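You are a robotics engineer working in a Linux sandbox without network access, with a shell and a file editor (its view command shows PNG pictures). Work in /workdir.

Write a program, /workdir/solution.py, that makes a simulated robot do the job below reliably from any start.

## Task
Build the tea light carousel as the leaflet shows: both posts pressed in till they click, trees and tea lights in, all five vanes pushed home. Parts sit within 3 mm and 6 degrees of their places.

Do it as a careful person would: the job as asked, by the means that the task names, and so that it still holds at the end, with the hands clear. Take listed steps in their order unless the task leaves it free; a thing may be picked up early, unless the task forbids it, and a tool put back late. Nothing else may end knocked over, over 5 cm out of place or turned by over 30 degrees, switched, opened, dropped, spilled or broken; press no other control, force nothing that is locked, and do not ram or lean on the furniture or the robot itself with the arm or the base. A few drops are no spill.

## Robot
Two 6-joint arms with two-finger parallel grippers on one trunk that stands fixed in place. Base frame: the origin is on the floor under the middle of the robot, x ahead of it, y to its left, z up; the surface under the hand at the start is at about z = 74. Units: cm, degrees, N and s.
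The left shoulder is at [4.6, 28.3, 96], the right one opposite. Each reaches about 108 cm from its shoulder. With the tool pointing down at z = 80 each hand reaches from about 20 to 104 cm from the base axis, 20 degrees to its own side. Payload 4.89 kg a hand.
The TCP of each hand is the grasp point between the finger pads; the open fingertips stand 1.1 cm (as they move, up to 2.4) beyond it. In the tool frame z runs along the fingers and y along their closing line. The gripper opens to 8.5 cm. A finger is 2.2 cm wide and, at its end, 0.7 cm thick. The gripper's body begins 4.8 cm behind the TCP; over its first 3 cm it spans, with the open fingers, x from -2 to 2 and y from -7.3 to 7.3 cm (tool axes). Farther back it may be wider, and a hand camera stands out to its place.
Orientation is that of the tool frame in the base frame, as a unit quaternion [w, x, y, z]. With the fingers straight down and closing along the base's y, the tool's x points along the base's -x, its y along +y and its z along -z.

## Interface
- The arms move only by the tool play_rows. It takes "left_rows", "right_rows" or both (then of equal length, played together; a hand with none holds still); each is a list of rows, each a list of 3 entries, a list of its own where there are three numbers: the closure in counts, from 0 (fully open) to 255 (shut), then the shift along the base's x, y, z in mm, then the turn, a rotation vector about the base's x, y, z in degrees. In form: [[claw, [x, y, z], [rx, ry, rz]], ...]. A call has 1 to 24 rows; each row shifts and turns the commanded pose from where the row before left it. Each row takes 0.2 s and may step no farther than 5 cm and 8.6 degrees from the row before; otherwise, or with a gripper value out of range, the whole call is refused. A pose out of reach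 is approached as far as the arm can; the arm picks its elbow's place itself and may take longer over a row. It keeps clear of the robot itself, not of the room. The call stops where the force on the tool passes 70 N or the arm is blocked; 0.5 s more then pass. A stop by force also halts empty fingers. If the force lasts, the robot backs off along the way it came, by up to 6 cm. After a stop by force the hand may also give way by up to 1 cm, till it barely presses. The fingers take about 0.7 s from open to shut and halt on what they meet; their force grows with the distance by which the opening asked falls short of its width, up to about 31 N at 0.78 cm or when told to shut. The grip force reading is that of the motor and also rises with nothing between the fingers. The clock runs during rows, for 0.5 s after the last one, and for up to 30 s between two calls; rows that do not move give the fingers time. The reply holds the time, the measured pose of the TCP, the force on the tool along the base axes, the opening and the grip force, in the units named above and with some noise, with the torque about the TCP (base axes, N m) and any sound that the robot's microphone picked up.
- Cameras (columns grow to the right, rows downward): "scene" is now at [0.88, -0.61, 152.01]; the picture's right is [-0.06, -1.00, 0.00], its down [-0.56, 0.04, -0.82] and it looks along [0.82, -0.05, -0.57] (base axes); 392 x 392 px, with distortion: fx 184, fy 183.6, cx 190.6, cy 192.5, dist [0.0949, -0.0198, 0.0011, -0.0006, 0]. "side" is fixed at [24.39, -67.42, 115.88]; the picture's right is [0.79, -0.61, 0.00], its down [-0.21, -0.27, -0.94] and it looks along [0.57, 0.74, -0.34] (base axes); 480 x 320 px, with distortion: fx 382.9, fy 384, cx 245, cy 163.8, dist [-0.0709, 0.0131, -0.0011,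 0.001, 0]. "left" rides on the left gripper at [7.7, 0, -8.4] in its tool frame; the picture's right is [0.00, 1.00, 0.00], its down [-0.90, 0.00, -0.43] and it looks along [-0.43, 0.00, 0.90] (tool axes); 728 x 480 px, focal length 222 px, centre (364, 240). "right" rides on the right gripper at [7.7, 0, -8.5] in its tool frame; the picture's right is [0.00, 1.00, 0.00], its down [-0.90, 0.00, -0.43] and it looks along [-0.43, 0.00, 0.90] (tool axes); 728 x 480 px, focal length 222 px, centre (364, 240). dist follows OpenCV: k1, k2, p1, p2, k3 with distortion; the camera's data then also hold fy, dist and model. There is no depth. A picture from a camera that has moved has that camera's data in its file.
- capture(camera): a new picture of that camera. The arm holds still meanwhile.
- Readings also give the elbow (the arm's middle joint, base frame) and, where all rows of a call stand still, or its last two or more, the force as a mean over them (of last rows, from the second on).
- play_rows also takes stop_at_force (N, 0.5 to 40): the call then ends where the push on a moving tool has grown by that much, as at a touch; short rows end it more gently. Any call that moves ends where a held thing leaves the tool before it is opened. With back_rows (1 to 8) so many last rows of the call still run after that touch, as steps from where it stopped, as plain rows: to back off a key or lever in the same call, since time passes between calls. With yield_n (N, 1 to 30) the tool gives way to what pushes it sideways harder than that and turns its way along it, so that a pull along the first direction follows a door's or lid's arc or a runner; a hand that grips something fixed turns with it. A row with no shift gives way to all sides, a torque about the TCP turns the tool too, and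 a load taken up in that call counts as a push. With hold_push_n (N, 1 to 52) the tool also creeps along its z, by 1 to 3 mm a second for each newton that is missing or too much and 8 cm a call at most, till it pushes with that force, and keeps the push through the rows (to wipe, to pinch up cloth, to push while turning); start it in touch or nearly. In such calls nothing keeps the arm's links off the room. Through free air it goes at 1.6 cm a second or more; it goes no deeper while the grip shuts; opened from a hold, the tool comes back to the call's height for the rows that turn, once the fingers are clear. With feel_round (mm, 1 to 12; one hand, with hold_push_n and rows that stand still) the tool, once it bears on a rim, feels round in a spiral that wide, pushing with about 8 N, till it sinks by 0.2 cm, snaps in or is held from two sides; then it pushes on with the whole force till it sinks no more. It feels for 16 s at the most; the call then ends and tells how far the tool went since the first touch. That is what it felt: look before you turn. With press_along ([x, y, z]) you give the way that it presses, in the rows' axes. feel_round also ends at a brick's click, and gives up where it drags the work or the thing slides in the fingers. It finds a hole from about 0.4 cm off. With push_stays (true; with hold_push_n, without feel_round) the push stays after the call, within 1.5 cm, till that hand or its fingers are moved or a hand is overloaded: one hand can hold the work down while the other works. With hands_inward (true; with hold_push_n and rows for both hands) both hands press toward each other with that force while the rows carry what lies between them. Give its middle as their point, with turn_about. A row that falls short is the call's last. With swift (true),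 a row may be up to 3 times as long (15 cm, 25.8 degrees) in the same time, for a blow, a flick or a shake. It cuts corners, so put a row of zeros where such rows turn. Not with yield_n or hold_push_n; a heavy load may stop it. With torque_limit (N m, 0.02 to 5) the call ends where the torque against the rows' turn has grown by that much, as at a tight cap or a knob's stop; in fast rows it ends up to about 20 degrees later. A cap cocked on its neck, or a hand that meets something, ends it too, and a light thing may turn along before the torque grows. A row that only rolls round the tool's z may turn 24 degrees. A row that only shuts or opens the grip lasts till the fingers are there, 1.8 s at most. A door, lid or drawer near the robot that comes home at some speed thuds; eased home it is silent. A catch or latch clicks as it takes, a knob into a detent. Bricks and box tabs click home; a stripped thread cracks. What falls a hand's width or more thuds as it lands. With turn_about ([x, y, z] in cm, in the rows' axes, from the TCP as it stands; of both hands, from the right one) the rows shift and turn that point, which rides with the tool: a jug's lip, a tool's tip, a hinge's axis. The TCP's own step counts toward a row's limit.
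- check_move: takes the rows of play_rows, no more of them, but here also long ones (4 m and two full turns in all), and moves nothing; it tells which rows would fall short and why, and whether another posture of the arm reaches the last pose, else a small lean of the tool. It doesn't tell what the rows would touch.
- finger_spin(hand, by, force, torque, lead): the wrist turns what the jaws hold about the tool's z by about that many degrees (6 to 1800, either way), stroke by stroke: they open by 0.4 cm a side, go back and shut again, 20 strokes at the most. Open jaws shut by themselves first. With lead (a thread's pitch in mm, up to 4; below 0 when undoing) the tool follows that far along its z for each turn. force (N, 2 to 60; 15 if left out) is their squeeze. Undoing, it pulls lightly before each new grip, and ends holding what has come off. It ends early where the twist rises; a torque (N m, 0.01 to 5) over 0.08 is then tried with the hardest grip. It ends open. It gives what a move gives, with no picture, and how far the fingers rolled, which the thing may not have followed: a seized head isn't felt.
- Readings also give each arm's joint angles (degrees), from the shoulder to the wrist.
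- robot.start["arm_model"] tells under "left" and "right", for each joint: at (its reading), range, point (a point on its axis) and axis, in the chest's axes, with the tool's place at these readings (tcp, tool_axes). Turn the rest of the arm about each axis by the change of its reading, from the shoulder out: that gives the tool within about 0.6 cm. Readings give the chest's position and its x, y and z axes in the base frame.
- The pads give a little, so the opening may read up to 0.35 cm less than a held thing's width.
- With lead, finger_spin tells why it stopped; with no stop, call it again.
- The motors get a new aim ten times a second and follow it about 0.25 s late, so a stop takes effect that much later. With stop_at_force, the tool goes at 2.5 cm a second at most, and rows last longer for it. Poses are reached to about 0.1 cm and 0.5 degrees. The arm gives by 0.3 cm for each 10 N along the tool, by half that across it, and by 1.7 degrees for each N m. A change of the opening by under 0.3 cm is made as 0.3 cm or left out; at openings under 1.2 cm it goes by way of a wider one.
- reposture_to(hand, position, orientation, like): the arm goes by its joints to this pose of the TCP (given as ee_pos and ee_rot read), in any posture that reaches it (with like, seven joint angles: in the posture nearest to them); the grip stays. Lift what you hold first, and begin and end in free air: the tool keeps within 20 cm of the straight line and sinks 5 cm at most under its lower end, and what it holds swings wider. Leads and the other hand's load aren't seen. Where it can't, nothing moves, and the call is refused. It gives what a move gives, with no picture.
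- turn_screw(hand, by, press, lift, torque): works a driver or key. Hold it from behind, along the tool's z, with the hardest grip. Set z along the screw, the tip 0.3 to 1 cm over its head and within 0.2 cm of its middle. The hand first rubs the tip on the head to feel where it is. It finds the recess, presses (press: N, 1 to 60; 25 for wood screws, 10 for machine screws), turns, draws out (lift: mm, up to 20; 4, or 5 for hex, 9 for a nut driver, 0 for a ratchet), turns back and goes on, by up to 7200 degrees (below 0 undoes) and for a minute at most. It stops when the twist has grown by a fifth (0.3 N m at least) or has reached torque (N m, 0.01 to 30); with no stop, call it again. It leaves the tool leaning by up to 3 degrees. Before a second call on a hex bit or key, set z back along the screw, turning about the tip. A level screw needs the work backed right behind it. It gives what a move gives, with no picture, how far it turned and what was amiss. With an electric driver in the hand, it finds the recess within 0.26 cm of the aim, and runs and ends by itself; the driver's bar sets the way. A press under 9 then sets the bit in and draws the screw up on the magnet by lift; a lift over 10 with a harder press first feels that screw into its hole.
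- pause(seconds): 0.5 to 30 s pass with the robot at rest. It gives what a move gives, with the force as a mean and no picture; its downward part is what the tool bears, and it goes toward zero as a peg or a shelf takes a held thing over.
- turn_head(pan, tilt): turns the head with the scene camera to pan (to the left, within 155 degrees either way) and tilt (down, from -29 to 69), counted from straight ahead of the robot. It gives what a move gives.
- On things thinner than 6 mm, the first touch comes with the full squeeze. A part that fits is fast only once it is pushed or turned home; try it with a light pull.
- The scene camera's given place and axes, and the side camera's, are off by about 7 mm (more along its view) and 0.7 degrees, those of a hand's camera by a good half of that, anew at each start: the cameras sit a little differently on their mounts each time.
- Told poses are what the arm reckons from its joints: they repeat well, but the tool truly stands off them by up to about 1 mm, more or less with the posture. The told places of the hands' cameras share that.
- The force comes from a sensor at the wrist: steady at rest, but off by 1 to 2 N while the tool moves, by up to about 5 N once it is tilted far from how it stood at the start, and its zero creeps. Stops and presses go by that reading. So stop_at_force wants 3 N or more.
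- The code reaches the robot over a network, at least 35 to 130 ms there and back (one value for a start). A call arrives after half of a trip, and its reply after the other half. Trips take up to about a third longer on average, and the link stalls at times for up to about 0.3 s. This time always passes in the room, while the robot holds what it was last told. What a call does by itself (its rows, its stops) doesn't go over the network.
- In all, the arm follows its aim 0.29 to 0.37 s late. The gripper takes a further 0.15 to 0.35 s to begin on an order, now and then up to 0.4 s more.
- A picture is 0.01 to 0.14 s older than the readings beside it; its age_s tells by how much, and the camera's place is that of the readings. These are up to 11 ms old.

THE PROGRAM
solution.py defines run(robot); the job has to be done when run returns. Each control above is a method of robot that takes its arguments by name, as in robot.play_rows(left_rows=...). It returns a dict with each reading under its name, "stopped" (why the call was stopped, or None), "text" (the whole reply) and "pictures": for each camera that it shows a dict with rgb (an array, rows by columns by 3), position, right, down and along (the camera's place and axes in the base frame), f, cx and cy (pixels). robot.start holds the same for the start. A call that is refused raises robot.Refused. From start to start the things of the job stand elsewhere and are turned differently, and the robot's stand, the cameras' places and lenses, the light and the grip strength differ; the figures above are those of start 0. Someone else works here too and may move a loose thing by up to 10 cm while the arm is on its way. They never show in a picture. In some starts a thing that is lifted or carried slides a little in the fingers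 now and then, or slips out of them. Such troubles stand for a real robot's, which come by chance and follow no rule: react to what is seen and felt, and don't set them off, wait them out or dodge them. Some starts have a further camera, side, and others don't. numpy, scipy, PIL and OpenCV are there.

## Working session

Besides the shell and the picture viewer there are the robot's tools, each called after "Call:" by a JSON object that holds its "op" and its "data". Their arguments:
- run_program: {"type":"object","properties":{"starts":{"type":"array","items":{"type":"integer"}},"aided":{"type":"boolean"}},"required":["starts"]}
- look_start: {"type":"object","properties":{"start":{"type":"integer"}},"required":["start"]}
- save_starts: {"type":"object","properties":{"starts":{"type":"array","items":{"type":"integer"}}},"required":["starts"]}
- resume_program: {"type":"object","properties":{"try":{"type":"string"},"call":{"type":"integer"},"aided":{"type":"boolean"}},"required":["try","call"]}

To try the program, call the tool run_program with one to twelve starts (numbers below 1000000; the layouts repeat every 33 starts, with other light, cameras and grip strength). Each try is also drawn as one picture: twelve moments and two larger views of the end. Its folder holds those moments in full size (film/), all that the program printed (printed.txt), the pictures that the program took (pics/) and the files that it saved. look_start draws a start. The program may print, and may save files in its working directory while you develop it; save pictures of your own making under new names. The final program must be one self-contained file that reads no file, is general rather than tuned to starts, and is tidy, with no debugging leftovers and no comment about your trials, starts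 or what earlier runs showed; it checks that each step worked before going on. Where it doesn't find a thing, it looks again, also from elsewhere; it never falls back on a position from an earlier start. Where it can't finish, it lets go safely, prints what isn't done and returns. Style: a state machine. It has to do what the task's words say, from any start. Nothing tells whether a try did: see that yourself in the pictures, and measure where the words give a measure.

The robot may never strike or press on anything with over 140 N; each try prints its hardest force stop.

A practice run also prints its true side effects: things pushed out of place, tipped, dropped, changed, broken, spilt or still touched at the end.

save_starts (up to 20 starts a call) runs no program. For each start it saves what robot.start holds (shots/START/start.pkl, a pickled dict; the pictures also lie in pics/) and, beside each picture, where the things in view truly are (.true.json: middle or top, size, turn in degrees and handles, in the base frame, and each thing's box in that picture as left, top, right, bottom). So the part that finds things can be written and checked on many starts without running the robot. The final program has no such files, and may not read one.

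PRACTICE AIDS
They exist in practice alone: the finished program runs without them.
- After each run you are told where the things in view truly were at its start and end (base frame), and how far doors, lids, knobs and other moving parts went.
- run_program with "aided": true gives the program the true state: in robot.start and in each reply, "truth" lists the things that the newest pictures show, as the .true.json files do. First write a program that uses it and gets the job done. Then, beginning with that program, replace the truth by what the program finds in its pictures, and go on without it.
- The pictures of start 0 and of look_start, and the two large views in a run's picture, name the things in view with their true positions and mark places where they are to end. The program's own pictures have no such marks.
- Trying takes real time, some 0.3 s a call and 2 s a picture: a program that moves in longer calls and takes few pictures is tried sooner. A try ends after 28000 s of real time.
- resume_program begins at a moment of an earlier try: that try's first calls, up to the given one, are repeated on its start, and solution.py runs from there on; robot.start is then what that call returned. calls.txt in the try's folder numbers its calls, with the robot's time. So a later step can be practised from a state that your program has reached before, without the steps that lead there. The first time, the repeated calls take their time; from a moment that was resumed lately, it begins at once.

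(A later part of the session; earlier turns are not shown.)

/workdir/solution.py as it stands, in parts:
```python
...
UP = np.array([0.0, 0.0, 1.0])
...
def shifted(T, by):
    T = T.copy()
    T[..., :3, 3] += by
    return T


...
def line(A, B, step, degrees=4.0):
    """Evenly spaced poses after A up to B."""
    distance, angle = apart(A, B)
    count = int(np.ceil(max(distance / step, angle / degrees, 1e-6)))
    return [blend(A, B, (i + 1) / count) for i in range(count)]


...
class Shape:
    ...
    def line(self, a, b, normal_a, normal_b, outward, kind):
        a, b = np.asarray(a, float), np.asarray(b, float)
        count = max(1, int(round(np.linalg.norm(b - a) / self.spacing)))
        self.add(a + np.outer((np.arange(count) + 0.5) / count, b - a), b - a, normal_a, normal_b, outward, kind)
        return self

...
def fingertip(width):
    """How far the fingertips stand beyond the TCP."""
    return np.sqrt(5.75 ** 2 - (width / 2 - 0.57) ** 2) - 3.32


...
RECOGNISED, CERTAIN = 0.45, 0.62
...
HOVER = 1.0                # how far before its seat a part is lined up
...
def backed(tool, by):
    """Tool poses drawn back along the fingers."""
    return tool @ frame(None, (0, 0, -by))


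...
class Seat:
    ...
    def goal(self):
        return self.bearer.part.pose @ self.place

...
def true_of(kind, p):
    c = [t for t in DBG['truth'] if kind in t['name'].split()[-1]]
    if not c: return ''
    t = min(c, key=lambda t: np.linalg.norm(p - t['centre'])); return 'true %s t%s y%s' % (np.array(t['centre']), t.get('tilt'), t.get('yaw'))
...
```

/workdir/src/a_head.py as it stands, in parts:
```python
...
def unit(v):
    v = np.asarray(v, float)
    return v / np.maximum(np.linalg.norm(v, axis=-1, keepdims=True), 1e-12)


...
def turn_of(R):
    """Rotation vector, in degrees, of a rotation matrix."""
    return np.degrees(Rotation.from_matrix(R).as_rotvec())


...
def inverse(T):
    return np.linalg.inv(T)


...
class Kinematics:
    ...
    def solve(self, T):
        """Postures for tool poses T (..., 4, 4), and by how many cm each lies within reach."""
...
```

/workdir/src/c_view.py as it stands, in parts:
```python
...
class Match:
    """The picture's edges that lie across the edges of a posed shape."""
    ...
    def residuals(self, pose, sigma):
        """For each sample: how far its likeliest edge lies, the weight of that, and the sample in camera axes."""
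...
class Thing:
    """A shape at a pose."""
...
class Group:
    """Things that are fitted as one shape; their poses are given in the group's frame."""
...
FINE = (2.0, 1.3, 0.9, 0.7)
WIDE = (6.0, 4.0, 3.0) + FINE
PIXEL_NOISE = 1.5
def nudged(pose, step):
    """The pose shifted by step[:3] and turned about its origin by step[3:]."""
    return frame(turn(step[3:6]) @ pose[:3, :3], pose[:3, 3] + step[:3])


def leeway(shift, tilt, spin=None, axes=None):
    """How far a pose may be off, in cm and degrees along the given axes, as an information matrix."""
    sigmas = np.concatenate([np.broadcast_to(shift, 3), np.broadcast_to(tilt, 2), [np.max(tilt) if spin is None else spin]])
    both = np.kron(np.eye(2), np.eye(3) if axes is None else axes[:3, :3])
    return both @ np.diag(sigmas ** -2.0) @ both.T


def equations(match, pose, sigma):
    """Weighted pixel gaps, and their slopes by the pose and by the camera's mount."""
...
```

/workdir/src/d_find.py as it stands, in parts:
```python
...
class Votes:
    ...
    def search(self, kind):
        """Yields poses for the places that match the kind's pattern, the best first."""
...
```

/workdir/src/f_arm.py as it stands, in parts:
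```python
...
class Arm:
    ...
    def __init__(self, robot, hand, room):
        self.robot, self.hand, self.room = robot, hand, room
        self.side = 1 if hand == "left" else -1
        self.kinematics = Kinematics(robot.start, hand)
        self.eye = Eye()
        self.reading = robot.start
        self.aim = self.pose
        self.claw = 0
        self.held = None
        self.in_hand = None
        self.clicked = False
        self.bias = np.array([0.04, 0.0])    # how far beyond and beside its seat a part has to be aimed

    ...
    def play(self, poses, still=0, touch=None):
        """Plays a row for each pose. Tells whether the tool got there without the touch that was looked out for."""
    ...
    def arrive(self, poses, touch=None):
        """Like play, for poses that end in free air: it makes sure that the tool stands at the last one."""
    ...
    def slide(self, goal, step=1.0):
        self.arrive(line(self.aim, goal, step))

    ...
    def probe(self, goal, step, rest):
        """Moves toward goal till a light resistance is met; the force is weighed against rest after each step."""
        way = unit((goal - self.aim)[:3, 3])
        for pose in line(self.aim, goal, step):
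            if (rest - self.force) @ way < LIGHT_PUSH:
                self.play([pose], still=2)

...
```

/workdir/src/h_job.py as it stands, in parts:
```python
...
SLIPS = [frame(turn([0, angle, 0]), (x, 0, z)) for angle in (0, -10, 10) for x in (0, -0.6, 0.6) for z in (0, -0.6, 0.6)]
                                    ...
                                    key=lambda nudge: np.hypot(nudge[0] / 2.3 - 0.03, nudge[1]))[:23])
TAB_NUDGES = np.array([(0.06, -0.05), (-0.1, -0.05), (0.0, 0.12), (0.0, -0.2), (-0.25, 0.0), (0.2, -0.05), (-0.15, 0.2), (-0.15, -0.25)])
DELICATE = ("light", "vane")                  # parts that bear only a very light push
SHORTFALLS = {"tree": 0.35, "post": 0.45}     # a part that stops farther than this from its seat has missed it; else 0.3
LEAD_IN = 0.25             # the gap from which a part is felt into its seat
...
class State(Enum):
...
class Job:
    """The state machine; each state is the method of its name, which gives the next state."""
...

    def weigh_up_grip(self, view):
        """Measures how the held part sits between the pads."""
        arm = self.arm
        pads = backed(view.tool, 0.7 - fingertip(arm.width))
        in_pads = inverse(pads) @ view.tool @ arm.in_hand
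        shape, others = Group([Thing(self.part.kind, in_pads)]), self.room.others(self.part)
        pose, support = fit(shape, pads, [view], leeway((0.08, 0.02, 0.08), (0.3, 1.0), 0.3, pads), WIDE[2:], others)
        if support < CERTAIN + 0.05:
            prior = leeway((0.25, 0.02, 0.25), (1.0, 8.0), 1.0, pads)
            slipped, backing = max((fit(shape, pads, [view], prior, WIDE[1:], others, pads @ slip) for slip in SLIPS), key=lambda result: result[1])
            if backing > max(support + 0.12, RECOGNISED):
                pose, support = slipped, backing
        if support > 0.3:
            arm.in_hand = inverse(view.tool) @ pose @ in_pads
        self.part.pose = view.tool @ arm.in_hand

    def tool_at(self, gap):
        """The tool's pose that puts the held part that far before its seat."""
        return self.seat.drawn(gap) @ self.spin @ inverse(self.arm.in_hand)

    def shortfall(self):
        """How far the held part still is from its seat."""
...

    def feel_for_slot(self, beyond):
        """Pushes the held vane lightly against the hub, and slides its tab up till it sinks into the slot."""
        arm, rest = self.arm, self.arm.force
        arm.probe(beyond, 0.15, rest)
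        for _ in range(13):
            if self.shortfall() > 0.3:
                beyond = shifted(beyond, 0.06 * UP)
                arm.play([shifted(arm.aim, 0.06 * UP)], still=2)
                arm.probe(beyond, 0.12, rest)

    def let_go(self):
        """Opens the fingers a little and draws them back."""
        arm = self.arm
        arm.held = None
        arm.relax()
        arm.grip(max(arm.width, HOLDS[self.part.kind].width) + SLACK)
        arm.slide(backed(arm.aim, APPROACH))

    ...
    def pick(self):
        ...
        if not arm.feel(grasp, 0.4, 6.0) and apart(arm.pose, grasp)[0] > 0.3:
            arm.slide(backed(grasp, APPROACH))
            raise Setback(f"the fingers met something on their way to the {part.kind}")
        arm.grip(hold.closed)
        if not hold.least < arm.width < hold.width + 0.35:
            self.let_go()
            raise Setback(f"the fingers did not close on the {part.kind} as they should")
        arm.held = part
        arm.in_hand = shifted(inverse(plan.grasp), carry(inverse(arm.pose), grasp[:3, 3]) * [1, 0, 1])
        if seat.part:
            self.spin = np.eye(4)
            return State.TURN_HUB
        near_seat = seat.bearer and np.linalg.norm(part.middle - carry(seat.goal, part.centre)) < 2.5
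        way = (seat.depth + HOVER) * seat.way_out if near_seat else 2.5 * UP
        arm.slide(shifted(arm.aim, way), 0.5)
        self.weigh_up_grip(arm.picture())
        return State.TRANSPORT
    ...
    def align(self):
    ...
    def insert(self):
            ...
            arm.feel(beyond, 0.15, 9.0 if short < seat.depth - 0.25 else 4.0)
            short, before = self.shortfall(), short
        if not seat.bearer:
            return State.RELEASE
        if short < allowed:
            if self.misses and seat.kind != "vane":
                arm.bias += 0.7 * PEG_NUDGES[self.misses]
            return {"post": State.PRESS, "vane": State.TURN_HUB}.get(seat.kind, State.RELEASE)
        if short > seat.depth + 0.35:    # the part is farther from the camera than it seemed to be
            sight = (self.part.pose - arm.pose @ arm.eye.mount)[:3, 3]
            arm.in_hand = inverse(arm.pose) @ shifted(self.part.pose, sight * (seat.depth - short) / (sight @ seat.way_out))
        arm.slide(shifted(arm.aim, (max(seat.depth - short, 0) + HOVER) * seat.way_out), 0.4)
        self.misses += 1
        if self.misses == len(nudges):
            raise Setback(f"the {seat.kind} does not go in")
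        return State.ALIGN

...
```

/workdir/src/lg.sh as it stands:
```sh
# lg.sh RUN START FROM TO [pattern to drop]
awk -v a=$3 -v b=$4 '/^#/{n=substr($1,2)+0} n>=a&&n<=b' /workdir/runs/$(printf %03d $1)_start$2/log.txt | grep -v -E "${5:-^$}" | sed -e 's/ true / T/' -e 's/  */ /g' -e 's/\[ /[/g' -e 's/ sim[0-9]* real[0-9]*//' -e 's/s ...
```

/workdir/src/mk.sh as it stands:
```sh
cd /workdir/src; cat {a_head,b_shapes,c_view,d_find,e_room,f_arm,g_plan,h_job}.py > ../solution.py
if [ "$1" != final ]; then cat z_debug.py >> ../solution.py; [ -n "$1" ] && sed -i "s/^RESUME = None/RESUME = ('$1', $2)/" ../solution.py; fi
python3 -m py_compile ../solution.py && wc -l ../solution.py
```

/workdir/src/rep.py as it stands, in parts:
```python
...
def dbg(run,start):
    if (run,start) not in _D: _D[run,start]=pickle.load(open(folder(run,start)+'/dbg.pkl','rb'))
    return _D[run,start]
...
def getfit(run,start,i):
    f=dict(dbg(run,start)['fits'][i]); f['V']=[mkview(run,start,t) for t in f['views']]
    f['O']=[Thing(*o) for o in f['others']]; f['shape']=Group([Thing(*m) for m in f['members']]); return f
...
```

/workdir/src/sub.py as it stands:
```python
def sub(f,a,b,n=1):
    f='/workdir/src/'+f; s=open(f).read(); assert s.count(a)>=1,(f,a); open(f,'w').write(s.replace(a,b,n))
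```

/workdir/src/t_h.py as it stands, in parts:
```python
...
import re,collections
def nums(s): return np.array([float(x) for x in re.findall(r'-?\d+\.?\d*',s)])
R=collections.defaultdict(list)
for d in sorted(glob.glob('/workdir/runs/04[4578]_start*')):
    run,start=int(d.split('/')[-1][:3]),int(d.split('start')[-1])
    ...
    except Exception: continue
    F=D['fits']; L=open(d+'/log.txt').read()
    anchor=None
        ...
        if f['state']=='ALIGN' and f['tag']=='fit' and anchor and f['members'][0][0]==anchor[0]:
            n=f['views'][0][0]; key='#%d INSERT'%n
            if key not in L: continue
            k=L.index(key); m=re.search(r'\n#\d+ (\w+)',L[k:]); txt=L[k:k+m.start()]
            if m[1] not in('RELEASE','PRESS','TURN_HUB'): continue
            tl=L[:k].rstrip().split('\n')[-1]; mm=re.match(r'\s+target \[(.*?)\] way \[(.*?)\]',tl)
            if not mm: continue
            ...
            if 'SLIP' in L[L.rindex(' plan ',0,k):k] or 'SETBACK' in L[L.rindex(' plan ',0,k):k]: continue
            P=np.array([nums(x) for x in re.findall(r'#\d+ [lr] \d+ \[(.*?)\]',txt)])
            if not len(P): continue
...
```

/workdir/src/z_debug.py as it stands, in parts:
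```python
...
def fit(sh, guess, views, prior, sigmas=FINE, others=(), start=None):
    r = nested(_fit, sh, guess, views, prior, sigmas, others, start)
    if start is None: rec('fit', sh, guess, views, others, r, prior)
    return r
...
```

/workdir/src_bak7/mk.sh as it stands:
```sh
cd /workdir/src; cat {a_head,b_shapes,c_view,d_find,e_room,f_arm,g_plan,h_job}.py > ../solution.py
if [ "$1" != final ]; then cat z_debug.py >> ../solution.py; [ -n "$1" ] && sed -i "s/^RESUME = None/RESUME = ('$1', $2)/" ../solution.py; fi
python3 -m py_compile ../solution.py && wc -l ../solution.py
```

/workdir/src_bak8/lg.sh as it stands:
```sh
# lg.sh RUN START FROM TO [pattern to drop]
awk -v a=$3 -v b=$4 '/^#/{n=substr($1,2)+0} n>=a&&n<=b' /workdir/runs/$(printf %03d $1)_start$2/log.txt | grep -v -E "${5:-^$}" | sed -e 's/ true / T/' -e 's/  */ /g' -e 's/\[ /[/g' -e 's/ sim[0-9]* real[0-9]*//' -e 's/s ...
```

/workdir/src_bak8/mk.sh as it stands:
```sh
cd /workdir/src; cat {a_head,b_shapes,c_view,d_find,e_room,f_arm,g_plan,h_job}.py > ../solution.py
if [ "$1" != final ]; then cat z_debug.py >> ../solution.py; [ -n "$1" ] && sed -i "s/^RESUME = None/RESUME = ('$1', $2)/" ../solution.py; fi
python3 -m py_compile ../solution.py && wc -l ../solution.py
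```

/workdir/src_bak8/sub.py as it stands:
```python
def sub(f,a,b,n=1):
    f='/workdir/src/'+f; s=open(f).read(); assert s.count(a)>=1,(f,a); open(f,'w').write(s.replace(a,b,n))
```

```bash
cd /workdir/src; cat > t_h2.py <<'E'
exec(open('/workdir/src/rep.py').read())
import re,collections
def fit2(shape, guess, views, prior, sigmas=FINE, others=(), start=None, swell=0.5):
    pose = guess if start is None else start
    for sigma in sigmas:
        matches = [m for m in (Match(shape, pose, view, 2.5 * sigma + 1, others) for view in views) if m.count]
        if not matches: return pose, 0.0
        for _ in range(3):
            off = np.concatenate([guess[:3, 3] - pose[:3, 3], turn_of(guess[:3, :3] @ pose[:3, :3].T)])
            normal, pull = prior.copy(), prior @ off
            for match in matches:
                gaps, slopes, _ = equations(match, pose, sigma)
                root=np.sqrt(match.residuals(pose,sigma)[1])/max(PIXEL_NOISE,sigma)
                k=root@root+swell**-2
                normal += slopes.T @ slopes - np.outer(slopes.T@root,slopes.T@root)/k
                pull += slopes.T @ gaps - (slopes.T@root)*(root@gaps)/k
            pose = nudged(pose, np.linalg.solve(normal, pull))
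    weights = np.concatenate([match.residuals(pose, 0.7)[1] for match in matches])
    return pose, float(weights.sum() / max(len(weights), 25))
def series(run,start,lo,hi):
    D=dbg(run,start); F=D['fits']
    ids=[i for i,f in enumerate(F) if lo<=f['views'][0][0]<=hi and f['tag']=='fit' and f['state'] in('PICK','ALIGN') and not np.allclose(f['members'][0][1],np.eye(4))]
    kind,A=F[ids[0]]['members'][0]; print(run,start,kind,len(ids))
    for name,sw,pr in (('now',1e-3,((0.08,0.02,0.08),(0.3,1.0))),('swell',1.0,((0.08,0.02,0.08),(0.3,1.0))),('sw+tight',1.0,((0.05,0.02,0.03),(0.3,0.5)))):
        cur=A; out=[]
        for i in ids:
            g=getfit(run,start,i); pads=g['guess']
            p,s=fit2(Group([Thing(kind,cur)]),pads,g['V'],leeway(*pr,0.3,pads),WIDE[2:],g['O'],swell=sw); cur=inverse(pads)@p@cur
            d=(inverse(A)@cur)[:3,3]; fw=A[:3,:3].T@[1,0,0]; 
            out.append(d[2] if kind=='vane' else d[:2]@unit(fw[:2]))
        print('  ',name.ljust(9),np.array(out).round(2),'s%.2f'%s)
if __name__=='__main__':
  series(48,18,325,414); series(48,21,205,306); series(48,19,470,546); series(48,17,305,356); series(47,14,580,700); series(47,14,455,495); series(47,13,675,760)
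E
time python3 t_h2.py
```

```text
48 18 spindle 15
   now       [0.41 0.49 0.58 0.72 0.68 0.74 0.81 0.94 1.02 1.13 1.15 1.33 1.36 1.46 1.59] s0.76
   swell     [0.34 0.49 0.59 0.75 0.7  0.78 0.83 1.01 1.07 1.25 1.2  1.39 1.41 1.53 1.66] s0.76
   sw+tight  [-0.02 -0.02 -0.01  0.    0.01  0.03  0.03  0.03  0.05  0.02  0.03  0.01  0.01  0.02  0.02] s0.89
48 21 light 17
   now       [-0.04 -0.06 -0.08 -0.1  -0.12 -0.14 -0.17 -0.2  -0.21 -0.22 -0.24 -0.25 -0.26 -0.28 -0.29 -0.31 -0.32] s0.76
   swell     [-0.03 -0.05 -0.07 -0.1  -0.12 -0.14 -0.17 -0.2  -0.21 -0.22 -0.23 -0.24 -0.26 -0.27 -0.28 -0.3  -0.31] s0.75
   sw+tight  [-0.01 -0.01 -0.01 -0.02 -0.03 -0.04 -0.06 -0.07 -0.08 -0.09 -0.09 -0.09 -0.08 -0.08 -0.08 -0.09 -0.09] s0.75
48 19 vane 5
   now       [0.07 0.2  0.21 0.2  0.2 ] s0.78
   swell     [0.02 0.16 0.19 0.21 0.22] s0.78
   sw+tight  [0.02 0.06 0.12 0.15 0.17] s0.78
48 17 spindle 7
   now       [ 0.33 -0.    0.38  0.64  0.66  0.66  0.73] s0.85
   swell     [0.29 0.38 0.42 0.66 0.67 0.66 0.74] s0.85
   sw+tight  [-0.04 -0.02  0.24  0.57  0.64  0.65  0.72] s0.85
47 14 vane 16
   now       [0.01 0.02 0.09 0.13 0.15 0.16 0.15 0.16 0.08 0.14 0.15 0.15 0.15 0.15 0.14 0.15] s0.81
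   swell     [0.   0.01 0.09 0.13 0.14 0.15 0.14 0.15 0.12 0.15 0.15 0.16 0.15 0.15 0.14 0.14] s0.81
   sw+tight  [0.   0.01 0.02 0.02 0.02 0.02 0.02 0.02 0.02 0.02 0.02 0.01 0.01 0.01 0.02 0.02] s0.80
47 14 vane 4
   now       [-0.01 -0.18 -0.25 -0.29] s0.80
   swell     [-0.01 -0.1  -0.16 -0.19] s0.77
   sw+tight  [ 0.   -0.01 -0.04 -0.05] s0.74
47 13 vane 12
   now       [0.06 0.08 0.07 0.08 0.09 0.18 0.2  0.21 0.2  0.21 0.22 0.22] s0.77
   swell     [0.04 0.08 0.08 0.09 0.1  0.1  0.1  0.11 0.11 0.11 0.11 0.11] s0.75
   sw+tight  [0.02 0.04 0.05 0.06 0.06 0.07 0.07 0.07 0.07 0.07 0.07 0.07] s0.75
real	0m17.878s
user	0m17.695s
sys	0m0.238s
```

```bash
cd /workdir/src; cat > t_h3.py <<'E'
exec(open('/workdir/src/rep.py').read())
import re,collections
def nums(s): return np.array([float(x) for x in re.findall(r'-?\d+\.?\d*',s)])
def scheme(kind,A,G,margin,loose):
    anchor=A
    for g in G:
        pads=g['guess']; sh=Group([Thing(kind,anchor)])
        p,s=fit(sh,pads,g['V'],leeway((0.04,0.02,0.03),(0.3,0.25),0.3,pads),FINE,g['O'])
        q,b=fit(sh,pads,g['V'],leeway(*loose,0.3,pads),WIDE[2:],g['O'])
        if b>s+margin: anchor=cur=inverse(pads)@q@anchor
        else: cur=inverse(pads)@p@anchor
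    return pads@cur
R=collections.defaultdict(list)
for d in sorted(glob.glob('/workdir/runs/04[4578]_start*')):
    run,start=int(d.split('/')[-1][:3]),int(d.split('start')[-1])
    try: D=dbg(run,start)
    except Exception: continue
    F=D['fits']; L=open(d+'/log.txt').read()
    anchor=None
    for i,f in enumerate(F):
        if f['state']=='PICK' and f['tag']=='fit' and len(f['views'])==1 and not np.allclose(f['members'][0][1],np.eye(4)):
            anchor=(f['members'][0][0],f['members'][0][1]); ids=[i]; continue
        if f['state']=='ALIGN' and f['tag']=='fit' and anchor and f['members'][0][0]==anchor[0]:
            n=f['views'][0][0]; key='#%d INSERT'%n; ids.append(i)
            if key not in L: continue
            k=L.index(key); m=re.search(r'\n#\d+ (\w+)',L[k:]); txt=L[k:k+m.start()]
            if m[1] not in('RELEASE','PRESS','TURN_HUB'): continue
            tl=L[:k].rstrip().split('\n')[-1]; mm=re.match(r'\s+target \[(.*?)\] way \[(.*?)\]',tl)
            if not mm: continue
            tg,way=nums(mm[1]),nums(mm[2])
            if 'SLIP' in L[L.rindex(' plan ',0,k):k] or 'SETBACK' in L[L.rindex(' plan ',0,k):k]: continue
            P=np.array([nums(x) for x in re.findall(r'#\d+ [lr] \d+ \[(.*?)\]',txt)])
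            if not len(P): continue
            dep=-(P-tg)@way; kind=anchor[0]
            if kind=='vane' and len(P)>17: continue
            nud=(P-tg)[dep>min(0.5,dep.max()-0.01)].mean(0); nud-=way*(nud@way)
            G=[getfit(run,start,j) for j in ids]; pads=f['guess']; U=f['pose']@f['members'][0][1]
            fwd=unit(np.cross(pads[:3,1],way)); 
            if kind!='vane' and fwd@pads[:3,0]<0: fwd=-fwd
            if kind=='vane' and fwd[2]<0: fwd=-fwd
            H=[scheme(kind,anchor[1],G,m,l) for m,l in ((9,((0.08,0.02,0.08),(0.3,1.0))),(0.03,((0.08,0.02,0.08),(0.3,1.0))),(0.03,((0.12,0.02,0.12),(0.3,3.0))),(0.05,((0.12,0.02,0.12),(0.3,3.0))))]
            R[kind].append([run,start,L[L.rindex(' plan ',0,k):k].count('MISS'),nud@fwd]+[((h-U)[:3,3]+nud)@fwd for h in H])
pickle.dump(dict(R),open('/tmp/h3.pkl','wb'))
np.set_printoptions(suppress=True,precision=2)
for k,r in R.items():
    r=np.array(r); print(k,len(r),'median',np.median(r[:,3:],0).round(3),'sd',r[:,3:].std(0).round(3),'max',np.abs(r[:,3:]).max(0).round(2))
    for x in r:
        if np.abs(x[4:]-np.median(r[:,4:],0)).max()>0.15: print('    ',x)
E
time python3 t_h3.py
```

```text
turntable 21 median [-0.05 -0.02 -0.02 -0.02 -0.02] sd [0.04 0.05 0.05 0.05 0.05] max [0.14 0.14 0.14 0.14 0.14]
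tree 49 median [-0.07  0.01  0.01 -0.01  0.01] sd [0.12 0.09 0.09 0.1  0.1 ] max [0.35 0.25 0.18 0.26 0.25]
     [44.    1.    0.    0.04  0.25  0.13  0.    0.25]
     [44.    5.    2.   -0.2  -0.16 -0.16 -0.16 -0.16]
     [45.    1.   12.   -0.35 -0.02 -0.17 -0.26 -0.25]
     [47.   12.    0.   -0.15  0.   -0.07 -0.16 -0.16]
     [47.   13.    0.   -0.2  -0.18 -0.18 -0.18 -0.18]
     [47.    7.    1.   -0.24  0.02 -0.12 -0.2  -0.24]
     [48.   17.    0.   -0.26 -0.15 -0.15 -0.15 -0.15]
     [48.   19.    0.    0.02  0.14  0.14  0.14  0.14]
     [48.   20.    0.   -0.18 -0.16 -0.16 -0.16 -0.16]
     [48.   21.    1.   -0.19 -0.01 -0.01 -0.18 -0.01]
     [48.   21.    0.   -0.25 -0.06 -0.06 -0.18 -0.06]
light 38 median [-0.03 -0.04 -0.02 -0.01 -0.01] sd [0.07 0.19 0.22 0.3  0.3 ] max [0.37 1.13 1.28 1.85 1.84]
     [44.    9.    6.   -0.03  1.13  1.28  1.85  1.84]
     [48.   20.    1.   -0.18 -0.16 -0.14 -0.17 -0.17]
post 41 median [-0.03 -0.01 -0.01 -0.01 -0.01] sd [0.06 0.05 0.06 0.06 0.05] max [0.15 0.12 0.16 0.17 0.17]
     [47.   13.    2.    0.15 -0.    0.16  0.17  0.17]
bridge 19 median [-0.05 -0.03 -0.03 -0.03 -0.03] sd [0.05 0.05 0.05 0.05 0.05] max [0.18 0.17 0.17 0.17 0.17]
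spindle 18 median [-0.04 -0.03 -0.03 -0.03 -0.03] sd [0.08 0.22 0.15 0.11 0.12] max [0.21 0.81 0.46 0.28 0.28]
     [45.    1.    1.    0.14 -0.23 -0.23 -0.23 -0.23]
     [45.   11.    0.    0.03  0.19  0.19  0.19  0.19]
     [47.    8.    2.    0.04  0.18  0.18 -0.05  0.18]
     [48.   17.    5.   -0.14 -0.81 -0.46 -0.14 -0.11]
     [48.   18.    2.   -0.21 -0.28 -0.28 -0.28 -0.28]
hub 19 median [-0.07 -0.02 -0.02 -0.02 -0.02] sd [0.07 0.06 0.07 0.08 0.08] max [0.27 0.18 0.18 0.26 0.26]
     [48.   17.    0.   -0.18  0.04 -0.15 -0.26 -0.26]
     [48.   19.    1.   -0.27 -0.18 -0.18 -0.18 -0.18]
vane 87 median [0.11 0.04 0.04 0.04 0.04] sd [0.07 0.1  0.1  0.1  0.1 ] max [0.39 0.56 0.56 0.56 0.56]
     [45.   10.    9.    0.25  0.22  0.22  0.22  0.22]
     [45.   10.    1.    0.24  0.22  0.22  0.22  0.22]
     [45.   10.    1.    0.36  0.56  0.56  0.56  0.56]
     [47.   14.    3.    0.24  0.47  0.47  0.47  0.47]
     [47.   14.    1.    0.28  0.34  0.34  0.34  0.34]
real	5m30.715s
user	5m11.563s
sys	0m1.685s
```

```bash
cd /workdir/src; python3 - <<'E'
from sub import sub
import re
s=open('h_job.py').read()
a=s.index('    def weigh_up_grip(self, view):'); b=s.index('    def tool_at(self, gap):')
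s=s[:a]+'''    def weigh_up_grip(self, view):
        """Measures how the held part sits between the pads: as it was gripped, unless the picture clearly says otherwise."""
        arm = self.arm
        pads = backed(view.tool, 0.7 - fingertip(arm.width))
        in_pads = inverse(pads) @ view.tool @ arm.as_gripped
        shape, others = Group([Thing(self.part.kind, in_pads)]), self.room.others(self.part)
        pose, support = fit(shape, pads, [view], leeway((0.04, 0.02, 0.03), (0.3, 0.25), 0.3, pads), FINE, others)
        for shift, tip, starts, margin in ((0.12, 3.0, SLIPS[:1], 0.05), (0.25, 8.0, SLIPS, 0.12)):
            if support < CERTAIN + 0.05 or (self.misses and len(starts) == 1):
                prior = leeway((shift, 0.02, shift), (tip / 8, tip), tip / 8, pads)
                slipped, backing = max((fit(shape, pads, [view], prior, WIDE[1:], others, pads @ slip) for slip in starts), key=lambda result: result[1])
                if backing > max(support + margin, RECOGNISED):
                    pose, support = slipped, backing
                    arm.as_gripped = inverse(view.tool) @ pose @ in_pads
        arm.in_hand = inverse(view.tool) @ pose @ in_pads if support > 0.3 else arm.as_gripped
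        self.part.pose = view.tool @ arm.in_hand

'''+s[b:]
open('h_job.py','w').write(s)
sub('h_job.py',"        arm.in_hand = shifted(inverse(plan.grasp), carry","        arm.in_hand = arm.as_gripped = shifted(inverse(plan.grasp), carry")
sub('h_job.py',"            arm.in_hand = inverse(arm.pose) @ shifted(self.part.pose, sight","            arm.as_gripped = inverse(arm.pose) @ shifted(self.part.pose, sight")
sub('f_arm.py',"        self.in_hand = None\n","        self.in_hand = self.as_gripped = None\n")
sub('f_arm.py',"np.array([0.04, 0.0])","np.array([0.02, 0.0])")
E
grep -n 'SLIPS =' h_job.py
cat > x10.py <<'E'


# ---- experiment: ways into the slot
def sweep(j, lift, side, steps, dz=-0.06):
    arm, seat = j.arm, j.seat
    off = lift * UP + side * np.cross(UP, seat.way_out)
    hover, lead_in, beyond = (shifted(j.tool_at(gap), off) for gap in (seat.depth + HOVER, seat.depth + LEAD_IN, -1.2))
    arm.arrive(line(arm.aim, hover, 0.5) + line(hover, lead_in, 0.4), touch=4.0)
    rest = arm.force
    stop = shifted(j.tool_at(0.3), off)
    arm.probe(stop, 0.15, rest)
    e = (arm.pose - j.tool_at(0.3))[:3, 3] @ seat.goal[:3, 1:3]
    k = 0; tr = ['%.2f' % j.shortfall()]
    while k < steps and j.shortfall() > 0.55:
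        stop = shifted(stop, dz * UP); k += 1
        arm.play([shifted(arm.aim, dz * UP)], still=2)
        arm.probe(stop, 0.12, rest); tr.append('%.2f' % j.shortfall())
    short = j.shortfall()
    arm.slide(shifted(arm.aim, (max(seat.depth - short, 0) + HOVER) * seat.way_out), 0.4)
    j.misses = 1; j.align()
    print('lift %.2f' % lift, e, 'k %d short %.2f' % (k, short), true_of('hub', seat.bearer.part.middle), (inverse(arm.as_gripped) @ arm.in_hand)[:3, 3], (inverse(G0[0]) @ arm.in_hand)[:3, 3], ' '.join(tr[1:]), flush=True)
G0 = []
def _insert(j):
    G0.append(j.arm.as_gripped)
    for lift in (0.05, 0.15, -0.05, 0.25, -0.15, 0.1, 0.0, 0.2, 0.35): sweep(j, lift, 0, 0)
    for lift in (0.45, 0.5): sweep(j, lift, 0, 16)
    return State.DONE
Job.insert = _insert
E
bash mk.sh 048_start19 460; cat x10.py >> ../solution.py
```

```text
14:SLIPS = [frame(turn([0, angle, 0]), (x, 0, z)) for angle in (0, -10, 10) for x in (0, -0.6, 0.6) for z in (0, -0.6, 0.6)]
2389 ../solution.py
```

Call:
{"op": "resume_program", "data": {"try": "048_start19", "call": 460, "aided": true}}

```text
start 19: the program ran to its end; ended at 1084 s after 135 calls; force stops 0; side effects: carousel vane is still touched; picture: runs/050_start19/film.png
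truly, at the start (base frame, cm): carousel turntable middle [74.4, 24.0, 76.8], turned -90.0 degrees; wooden tree middle [76.5, 39.5, 77.5], turned -144.0 degrees; beeswax tea light middle [62.2, -2.5, 75.3], turned 150.0 degrees; wooden tree middle [78.3, 31.6, 77.5], turned -154.0 degrees; beeswax tea light middle [65.6, -22.8, 75.7], turned -90.0 degrees; carousel bridge middle [67.9, 5.0, 75.4], turned -90.0 degrees; carousel spindle middle [90.4, 31.0, 82.4], turned -90.0 degrees; carousel hub middle [74.3, -12.2, 75.9], turned 151.0 degrees; carousel vane middle [89.7, -12.5, 75.7], turned 0.0 degrees; carousel vane middle [89.7, -19.5, 75.7], turned 0.0 degrees; carousel vane middle [89.7, -26.5, 75.7], turned 0.0 degrees; carousel vane middle [78.7, -19.5, 75.7], turned 0.0 degrees; carousel vane middle [78.7, -26.5, 75.7], turned 0.0 degrees; carousel post middle [90.4, 38.0, 81.7], turned -90.0 degrees; carousel post middle [90.4, 24.0, 81.7], turned -90.0 degrees
truly, at the end (base frame, cm): carousel turntable middle [83.9, 5.0, 78.6], turned -86.0 degrees; wooden tree middle [83.7, 7.9, 80.5], turned -173.0 degrees; beeswax tea light middle [76.9, 5.1, 77.7], turned 151.0 degrees; wooden tree middle [84.1, 2.1, 80.5], turned 142.0 degrees; beeswax tea light middle [90.7, 5.0, 77.7], turned -63.0 degrees; carousel bridge middle [83.8, 5.0, 88.4], turned -90.0 degrees; carousel spindle middle [83.8, 4.9, 86.2], turned -145.0 degrees; carousel hub middle [83.6, 4.8, 93.4], turned 84.0 degrees; carousel vane middle [89.7, -12.5, 75.7], turned 0.0 degrees; carousel vane middle [89.7, -19.5, 75.7], turned 0.0 degrees; carousel vane middle [87.8, -1.6, 93.8], turned -58.0 degrees; carousel vane middle [78.7, 7.3, 92.8], turned 153.0 degrees; carousel vane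 middle [79.7, 0.8, 92.6], turned -135.0 degrees; carousel post middle [83.8, -2.2, 82.4], turned -114.0 degrees; carousel post middle [83.8, 12.2, 82.4], turned -102.0 degrees; carousel base middle [83.8, 5.0, 76.4], turned -90.0 degrees
lift 0.05 [-0.03  0.06] k 0 short 0.96 true [83.6  5.2 93.4] t5 y86.0 [0.03 0.03 0.01] [0.03 0.03 0.01] 
lift 0.15 [0.07 0.08] k 0 short 0.36 true [83.6  5.  93.4] t6 y88.0 [-0.02  0.03  0.  ] [-0.02  0.03  0.  ] 
lift -0.05 [-0.04 -0.06] k 0 short 1.01 true [83.6  5.2 93.4] t5 y88.0 [-0.02  0.03  0.  ] [-0.02  0.03  0.  ] 
lift 0.25 [0.14 0.26] k 0 short 1.23 true [83.6  5.2 93.4] t6 y88.0 [0.03 0.03 0.01] [0.03 0.03 0.01] 
lift -0.15 [-0.09 -0.13] k 0 short 1.20 true [83.6  5.2 93.4] t6 y87.0 [-0.01  0.03  0.  ] [-0.01  0.03  0.  ] 
lift 0.10 [0.06 0.01] k 0 short 1.09 true [83.6  5.2 93.4] t6 y86.0 [-0.02  0.03  0.  ] [-0.02  0.03  0.  ] 
lift 0.00 [-0.04 -0.02] k 0 short 1.15 true [83.6  5.2 93.4] t6 y87.0 [-0.01  0.03  0.  ] [-0.01  0.03  0.  ] 
lift 0.20 [0.11 0.09] k 0 short 1.18 true [83.6  5.2 93.4] t6 y87.0 [0.01 0.02 0.01] [0.01 0.02 0.01] 
lift 0.35 [0.16 0.33] k 0 short 1.16 true [83.6  5.2 93.4] t6 y87.0 [-0.01  0.03  0.01] [-0.01  0.03  0.01] 
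lift 0.45 [0.26 0.38] k 7 short 0.26 true [83.6  4.8 93.4] t5 y85.0 [-0.01  0.02  0.  ] [-0.01  0.02  0.  ] 1.22 1.22 1.16 1.12 1.11 1.12 0.26
lift 0.50 [0.26 0.42] k 8 short 0.28 true [83.6  4.8 93.4] t6 y84.0 [-0.02  0.02  0.  ] [-0.02  0.02  0.  ] 0.80 0.79 0.83 0.78 0.83 0.79 0.79 0.28
calls 595 sim 1084 real 632
```

```bash
cd /workdir/src; python3 - <<'E'
from sub import sub
s=open('h_job.py').read()
a=s.index('    def feel_for_slot(self, beyond):'); b=s.index('    def let_go(self):')
s=s[:a]+'''    def feel_for_slot(self, beyond):
        """Pushes the held vane lightly against the hub, and slides its tab down till it sinks into the slot."""
        arm, rest = self.arm, self.arm.force
        arm.probe(beyond, 0.15, rest)
        for _ in np.arange(-0.25, TAB_NUDGES[self.misses, 0], 0.06):
            if self.shortfall() > 0.3:
                beyond = shifted(beyond, -0.06 * UP)
                arm.play([shifted(arm.aim, -0.06 * UP)], still=2)
                arm.probe(beyond, 0.12, rest)

'''+s[b:]
a=s.index('TAB_NUDGES = '); b=s.index('DELICATE = ')
s=s[:a]+'TAB_NUDGES = np.array([(0.05, -0.02), (0.45, 0.0), (0.5, -0.14), (0.5, 0.14), (0.85, 0.0), (0.6, -0.28), (0.6, 0.28)])    # up and aside\n'+s[b:]
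open('h_job.py','w').write(s)
sub('h_job.py',"        if short > seat.depth + 0.35:    # the part","        if short > seat.depth + 0.35 and seat.kind != \"vane\":    # the part")
E
bash lg.sh 48 18 408 470 '^ *#[0-9]* [lr] ' 170 | head -40; bash lg.sh 48 20 290 350 '^ *#[0-9]* [lr] ' 170 | grep -B12 -A12 SETBACK
```

```text
#408 INSERT  !!! MISS spindle
#412 ALIGN  f145 fit spindle v[414] s0.76 [83.86 9.93 97.23] t0.8 y-12 d[-0.06 0.03 -0.01] r0.6 T[84.5 9.7 97.4] t5 y-102.0
 f146 best base+3 v[414] s0.77 [83.89 9.97 76.28] t0.1 y-0 d[0.04 0.02 -0. ] r0.1 T[83.9 10. 76.4] t0 y-90.0
 target [82.88 10.43 102.09] way [0. -0. 1.]
#414 INSERT #420 RELEASE #423 CHECK  f147 best base+3 v[425, 427] s0.81 [83.49 9.69 76.27] t0.1 y-2 d[-0.4 -0.28 -0.01] r1.5 T[83.5 9.8 76.4] t0 y-92.0
 f148 fit spindle v[425, 427] s0.19 [83.47 9.71 86.09] t0.3 y-2 d[-0.03 0.03 0.01] r0.4 T[87.8 12.7 78.4] t100 y124.0
 f149 settle spindle v[425, 427] s0.23 [83.33 9.77 86.58] t8.0 y-2 d[-0.17 0.1 0.5 ] r7.9 T[87.8 12.7 78.4] t100 y124.0
 f150 best base+3 v[429, 431] s0.82 [83.49 9.63 76.24] t0.1 y-2 d[-0. -0.06 -0.02] r0.1 T[83.5 9.8 76.4] t0 y-92.0
 f151 fit spindle v[429, 431] s0.19 [83.61 9.75 86.05] t1.5 y-2 d[0.12 0.14 -0.01] r1.5 T[87.8 12.7 78.4] t100 y124.0
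 f152 settle spindle v[429, 431] s0.29 [82.92 10.29 84.27] t12.0 y-2 d[-0.57 0.67 -1.78] r11.9 T[87.8 12.7 78.4] t100 y124.0
 !!! SETBACK in CHECK 1
#431 RECOVER #431 INSPECT  f153 best base+3 v[433, 435] s0.78 [83.53 9.64 76.24] t0.1 y-2 d[0.04 0.02 -0.01] r0.0 T[83.5 9.8 76.4] t0 y-92.0
 f154 best turntable+2 v[433, 435] s0.83 [83.57 9.61 78.42] t0.3 y90 d[0.01 -0. -0.01] r0.3 T[83.5 9.8 78.6] t0 y-90.0
 f155 fit tree v[433, 435] s0.87 [83.57 6.74 80.41] t0.4 y90 d[0. 0.03 0. ] r0.3 T[83.6 6.9 80.5] t0 y-169.0
 f156 fit tree v[433, 435] s0.87 [83.59 12.48 80.41] t0.1 y90 d[-0.01 -0.03 0.01] r0.3 T[83.5 12.6 80.5] t0 y-1.0
 f157 fit light v[433, 435] s0.75 [76.67 9.94 77.84] t0.1 y-2 d[0.03 0.05 -0. ] r0.0 T[76.5 9.9 77.7] t0 y-124.0
 f158 fit light v[433, 435] s0.62 [90.25 9.29 77.83] t0.1 y-2 d[-0.18 -0.11 -0. ] r0.0 T[90.4 9.5 77.7] t0 y-136.0
#435 SURVEY #461 IDENTIFY  f159 best base+3 v[461, 447, 459, 445] s0.76 [83.39 9.7 76.39] t0.0 y-2 d[-0.14 0.06 0.15] r0.2 T[83.5 9.8 76.4] t0 y-92.0
 f160 settle hub v[461, 459, 455, 457] s0.89 [75.44 -4.77 75.91] t1.5 y-75 d[0.02 -0.01 0. ] r5.7 T[75.5 -4.7 75.9] t0 y8.0
 f161 fit hub v[461, 459, 455, 457] s0.89 [75.44 -4.77 75.91] t0.0 y-75 d[-0.02 0.01 -0. ] r0.0 T[75.5 -4.7 75.9] t0 y8.0
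 f162 settle vane v[453, 455, 457, 451] s0.90 [78.67 -21.56 75.76] t1.2 y0 d[0.02 0.02 -0.07] r3.1 T[78.7 -21.5 75.7] t0 y0.0
 f163 settle vane v[453, 455, 457, 461] s0.87 [89.64 -21.58 75.8 ] t1.6 y-0 d[0.01 -0.01 -0.03] r1.1 T[89.7 -21.5 75.7] t0 y0.0
 f164 settle vane v[455, 457, 453, 461] s0.88 [78.66 -14.57 75.8 ] t0.5 y-0 d[0.01 0.01 -0.01] r1.4 T[78.7 -14.5 75.7] t0 y0.0
 f165 settle vane v[455, 453, 461, 457] s0.89 [89.64 -14.58 75.82] t1.2 y-0 d[0.01 -0. -0.01] r1.7 T[89.7 -14.5 75.7] t0 y0.0
 f166 settle vane v[455, 461, 453, 459] s0.89 [89.64 -7.58 75.83] t2.4 y0 d[0.06 0.01 -0.04] r2.9 T[89.7 -7.5 75.7] t0 y0.0
 f167 settle spindle v[447, 441, 461, 455] s0.51 [112.36 16.66 92.21] t100.7 y-130 d[2.36 0.06 -1.34] r34.8 T[87.8 12.7 78.4] t100 y124.0
#461 CHOOSE  plan left spindle [112.36 16.66 92.21] -> [83.39 9.7 78.7 ] cost 1.1 pitch 55
#462 AIM  f168 best base+3 v[464, 466] s0.80 [83.43 9.7 76.33] t0.0 y-2 d[0.04 -0. -0.06] r0.0 T[83.5 9.8 76.4] t0 y-92.0
#466 FIND  f169 settle spindle v[468, 470] s0.37 [111.78 15.32 92.74] t106.8 y-132 d[-0.58 -1.35 0.54] r6.3 T[87.8 12.7 78.4] t100 y124.0
 f170 settle spindle v[472, 474] s0.34 [112.45 15.08 92.77] t95.5 y-140 d[0.66 -0.24 0.02] r24.1 T[87.8 12.7 78.4] t100 y124.0
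 !!! SETBACK in FIND 2
#290 TRANSPORT #291 ALIGN  f105 fit bridge v[293] s0.75 [83.76 -0.02 90.6 ] t0.1 y90 d[-0. 0. 0.] r0.0 T[83.9 -0.1 90.6] t1 y90.0
 f106 best base+2 v[293] s0.76 [83.8 -0.02 76.46] t0.1 y-0 d[-0.01 -0.01 -0. ] r0.1 T[83.9 0. 76.4] t0 y-90.0
 target [83.81 -0.73 91.77] way [0. 0. 1.]
#293 INSERT #295 RELEASE #298 CHECK  f107 best base+3 v[300, 302] s0.77 [83.79 0.01 76.36] t0.1 y0 d[-0.01 0.04 -0.1 ] r0.1 T[83.9 0. 76.4] t0 y-90.0
 f108 fit bridge v[300, 302] s0.78 [83.78 0.05 88.37] t0.4 y90 d[-0.01 0.02 0.01] r0.4 T[83.9 0. 88.4] t0 y90.0
 f109 settle bridge v[300, 302] s0.78 [83.78 0.05 88.37] t0.6 y90 d[-0.01 0.02 0.01] r0.6 T[83.9 0. 88.4] t0 y90.0
#302 CHOOSE  plan left spindle [90.49 25.88 82.28] -> [83.79 0.02 78.67] cost 0.1 pitch 55
#303 AIM  f110 best base+3 v[305, 307] s0.81 [83.93 -0.06 76.23] t0.1 y-0 d[0.14 -0.08 -0.13] r0.1 T[83.9 0. 76.4] t0 y-90.0
#307 FIND  f111 settle spindle v[309, 311] s0.73 [90.41 25.94 82.23] t0.3 y-0 d[-0.08 0.05 -0.05] r0.4 T[90.4 26. 82.4] t0 y-90.0
#311 PICK  f112 fit spindle v[313] s0.31 [90.4 25.67 82.26] t0.4 y0 d[-0.01 -0.27 -0.02] r0.1 T[91.3 25.3 82.4] t10 y-91.0
 !!! SETBACK in PICK 1
#313 RECOVER #313 INSPECT  f113 best base+3 v[315, 317] s0.78 [83.95 -0.07 76.23] t0.1 y-0 d[0.01 -0.01 0. ] r0.0 T[83.9 0. 76.4] t0 y-90.0
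 f114 best turntable+2 v[315, 317] s0.83 [83.95 -0.11 78.43] t0.1 y96 d[0.02 0.02 -0.02] r0.5 T[83.9 -0.1 78.6] t0 y-84.0
 f115 fit tree v[315, 317] s0.87 [84.25 -2.96 80.41] t0.5 y96 d[-0.03 0.03 -0. ] r0.5 T[84.2 -2.9 80.5] t0 y141.0
 f116 fit tree v[315, 317] s0.86 [83.63 2.75 80.42] t0.3 y96 d[0. -0.02 -0. ] r0.3 T[83.6 2.8 80.5] t0 y-90.0
 f117 fit light v[315, 317] s0.70 [77.07 -0.07 77.83] t0.1 y-0 d[0.02 -0.02 -0. ] r0.0 T[77. 0.1 77.7] t0 y-87.0
 f118 fit light v[315, 317] s0.74 [90.89 -0.08 77.83] t0.1 y-0 d[0.04 0. 0. ] r0.0 T[90.9 0. 77.7] t0 y-172.0
#317 SURVEY #342 IDENTIFY  f119 best base+3 v[342, 329, 340, 327] s0.72 [83.81 0. 76.33] t0.1 y-0 d[-0.13 0.08 0.1 ] r0.1 T[83.9 0. 76.4] t0 y-90.0
 f120 settle hub v[336, 342, 340, 338] s0.87 [80.33 -16.6 75.88] t0.6 y-113 d[0. -0.01 -0.01] r8.2 T[80.4 -16.6 75.9] t0 y-172.0
 f121 fit hub v[336, 342, 340, 338] s0.87 [80.33 -16.6 75.88] t0.0 y-114 d[-0. -0.01 -0. ] r0.9 T[80.4 -16.6 75.9] t0 y-172.0
 f122 settle vane v[336, 338, 334, 342] s0.90 [78.65 -24.49 75.81] t2.3 y0 d[0.02 -0. 0. ] r2.3 T[78.7 -24.5 75.7] t0 y0.0
 f123 settle vane v[334, 336, 338, 332] s0.90 [78.64 -31.5 75.79] t0.7 y0 d[0.03 -0. -0.06] r1.7 T[78.7 -31.5 75.7] t0 y0.0
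 f124 settle vane v[334, 336, 338, 342] s0.88 [89.59 -31.5 75.86] t3.4 y-0 d[-0.01 0. 0.02] r2.6 T[89.7 -31.5 75.7] t0 y0.0
```

```bash
cd /workdir/src; python3 rep.py 48 20 111 112; bash lg.sh 48 20 342 400 '^ *#[0-9]* [lr] ' 170 | grep -i 'spindle' | head; sed -n 1,153p e_room.py | grep -n -A14 'def could_hold'
```

```text
 f127 settle spindle v[323, 321, 329, 325] s0.76 [91.33 25.18 82.16] t9.8 y-33 d[0.33 -0.02 -0.15] r1.6 T[91.3 25.3 82.4] t10 y-91.0
#342 CHOOSE  plan left spindle [91.33 25.18 82.17] -> [83.81 0.01 78.64] cost 0.1 pitch 55
#347 FIND  f129 settle spindle v[349, 351] s0.75 [91.29 25.19 82.13] t9.9 y-33 d[-0.04 0.01 -0.05] r0.2 T[91.3 25.3 82.4] t10 y-91.0
#351 PICK  f130 fit spindle v[353] s0.72 [91.19 25.22 82.2 ] t9.4 y-33 d[-0.11 0.04 0.03] r0.5 T[91.3 25.3 82.4] t10 y-91.0
 f131 fit spindle v[349, 351, 353] s0.74 [91.29 25.19 82.18] t9.9 y-33 d[0. 0.01 0.01] r0.0 T[91.3 25.3 82.4] t10 y-91.0
 f132 fit spindle v[357] s0.82 [91.28 25.16 84.67] t9.7 y-33 d[0.01 0.02 0.03] r0.4 T[91.3 25.2 84.9] t10 y-91.0
#357 TRANSPORT #358 ALIGN  f133 fit spindle v[360] s0.86 [83.95 -0.04 97.16] t0.2 y-60 d[0.01 -0. 0.01] r0.1 T[83.9 0. 97.3] t0 y-117.0
 f136 fit spindle v[369, 371] s0.76 [83.91 -0.06 86.01] t0.2 y-0 d[-0.02 -0. -0.04] r0.2 T[83.9 0. 86.2] t0 y-117.0
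 f137 settle spindle v[369, 371] s0.76 [83.91 -0.06 85.91] t0.2 y-0 d[-0.02 -0. -0.14] r0.2 T[83.9 0. 86.2] t0 y-117.0
 f139 best spindle v[374, 376] s0.69 [83.79 -0.01 86.13] t0.2 y-0 d[0.02 -0.01 0. ] r0.1 T[83.9 0. 86.2] t0 y-117.0
114:    def could_hold(self, part, slack=0.0):
115-        """Whether a part can really be where it seems to be: borne by something, and not in the place of something else."""
116-        centres, radii = carry(part.pose, part.shape.balls[:, :3]), part.shape.balls[:, 3]
117-        others = self.others(part)
118-        gaps = np.array([self.clutter_distance(centres) - radii] + [other.clearance(centres, radii) for other in others])
119-        heights = np.minimum(centres[:, 2] - radii - self.table, self.board.clearance(centres, radii))
120-        rise = heights.max() if part.kind == "spindle" else heights.min()
121-        if np.min(centres[:, 2] - radii) < self.table - 1.0 or (rise > 1.3 + slack and gaps.min() > 0.6 + slack):
122-            return False
123-        local = carry(inverse(self.board.pose), centres)
124-        on_rim = (np.abs(np.max(np.abs(local[:, :2]) - MAT_HALF, 1) - BOARD_RIM / 2) < 1.0) & (local[:, 2] < 0.9)
125-        if on_rim.mean() > 0.8 or part.middle[0] < self.table_edge - 1 or self.clutter_distance(part.middle[None])[0] < -0.15:
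126-            return False
127-        return not any(np.mean(gap < -0.55) > 0.25 or np.linalg.norm(other.middle - part.middle) < 1.2 for other, gap in zip(others, gaps[1:]))
128-
```

View /workdir/v/o.png

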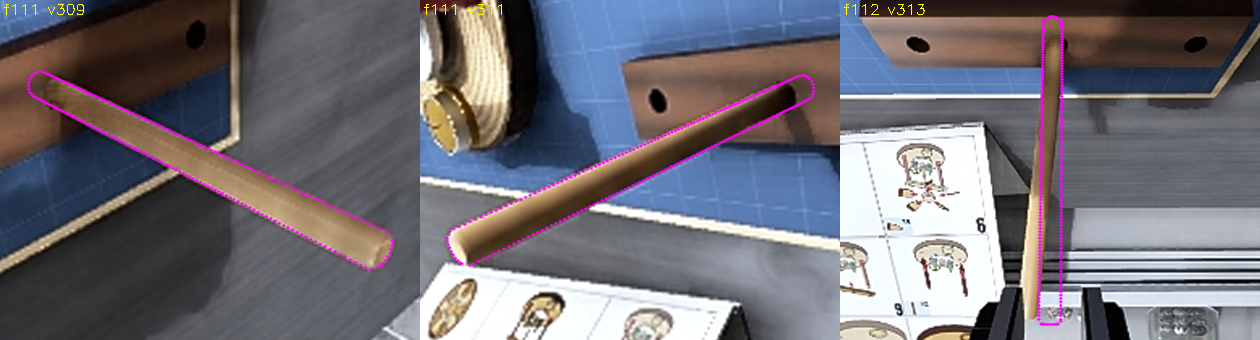

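```bash
cd /workdir/src; bash mk.sh
```

```text
2389 ../solution.py
```

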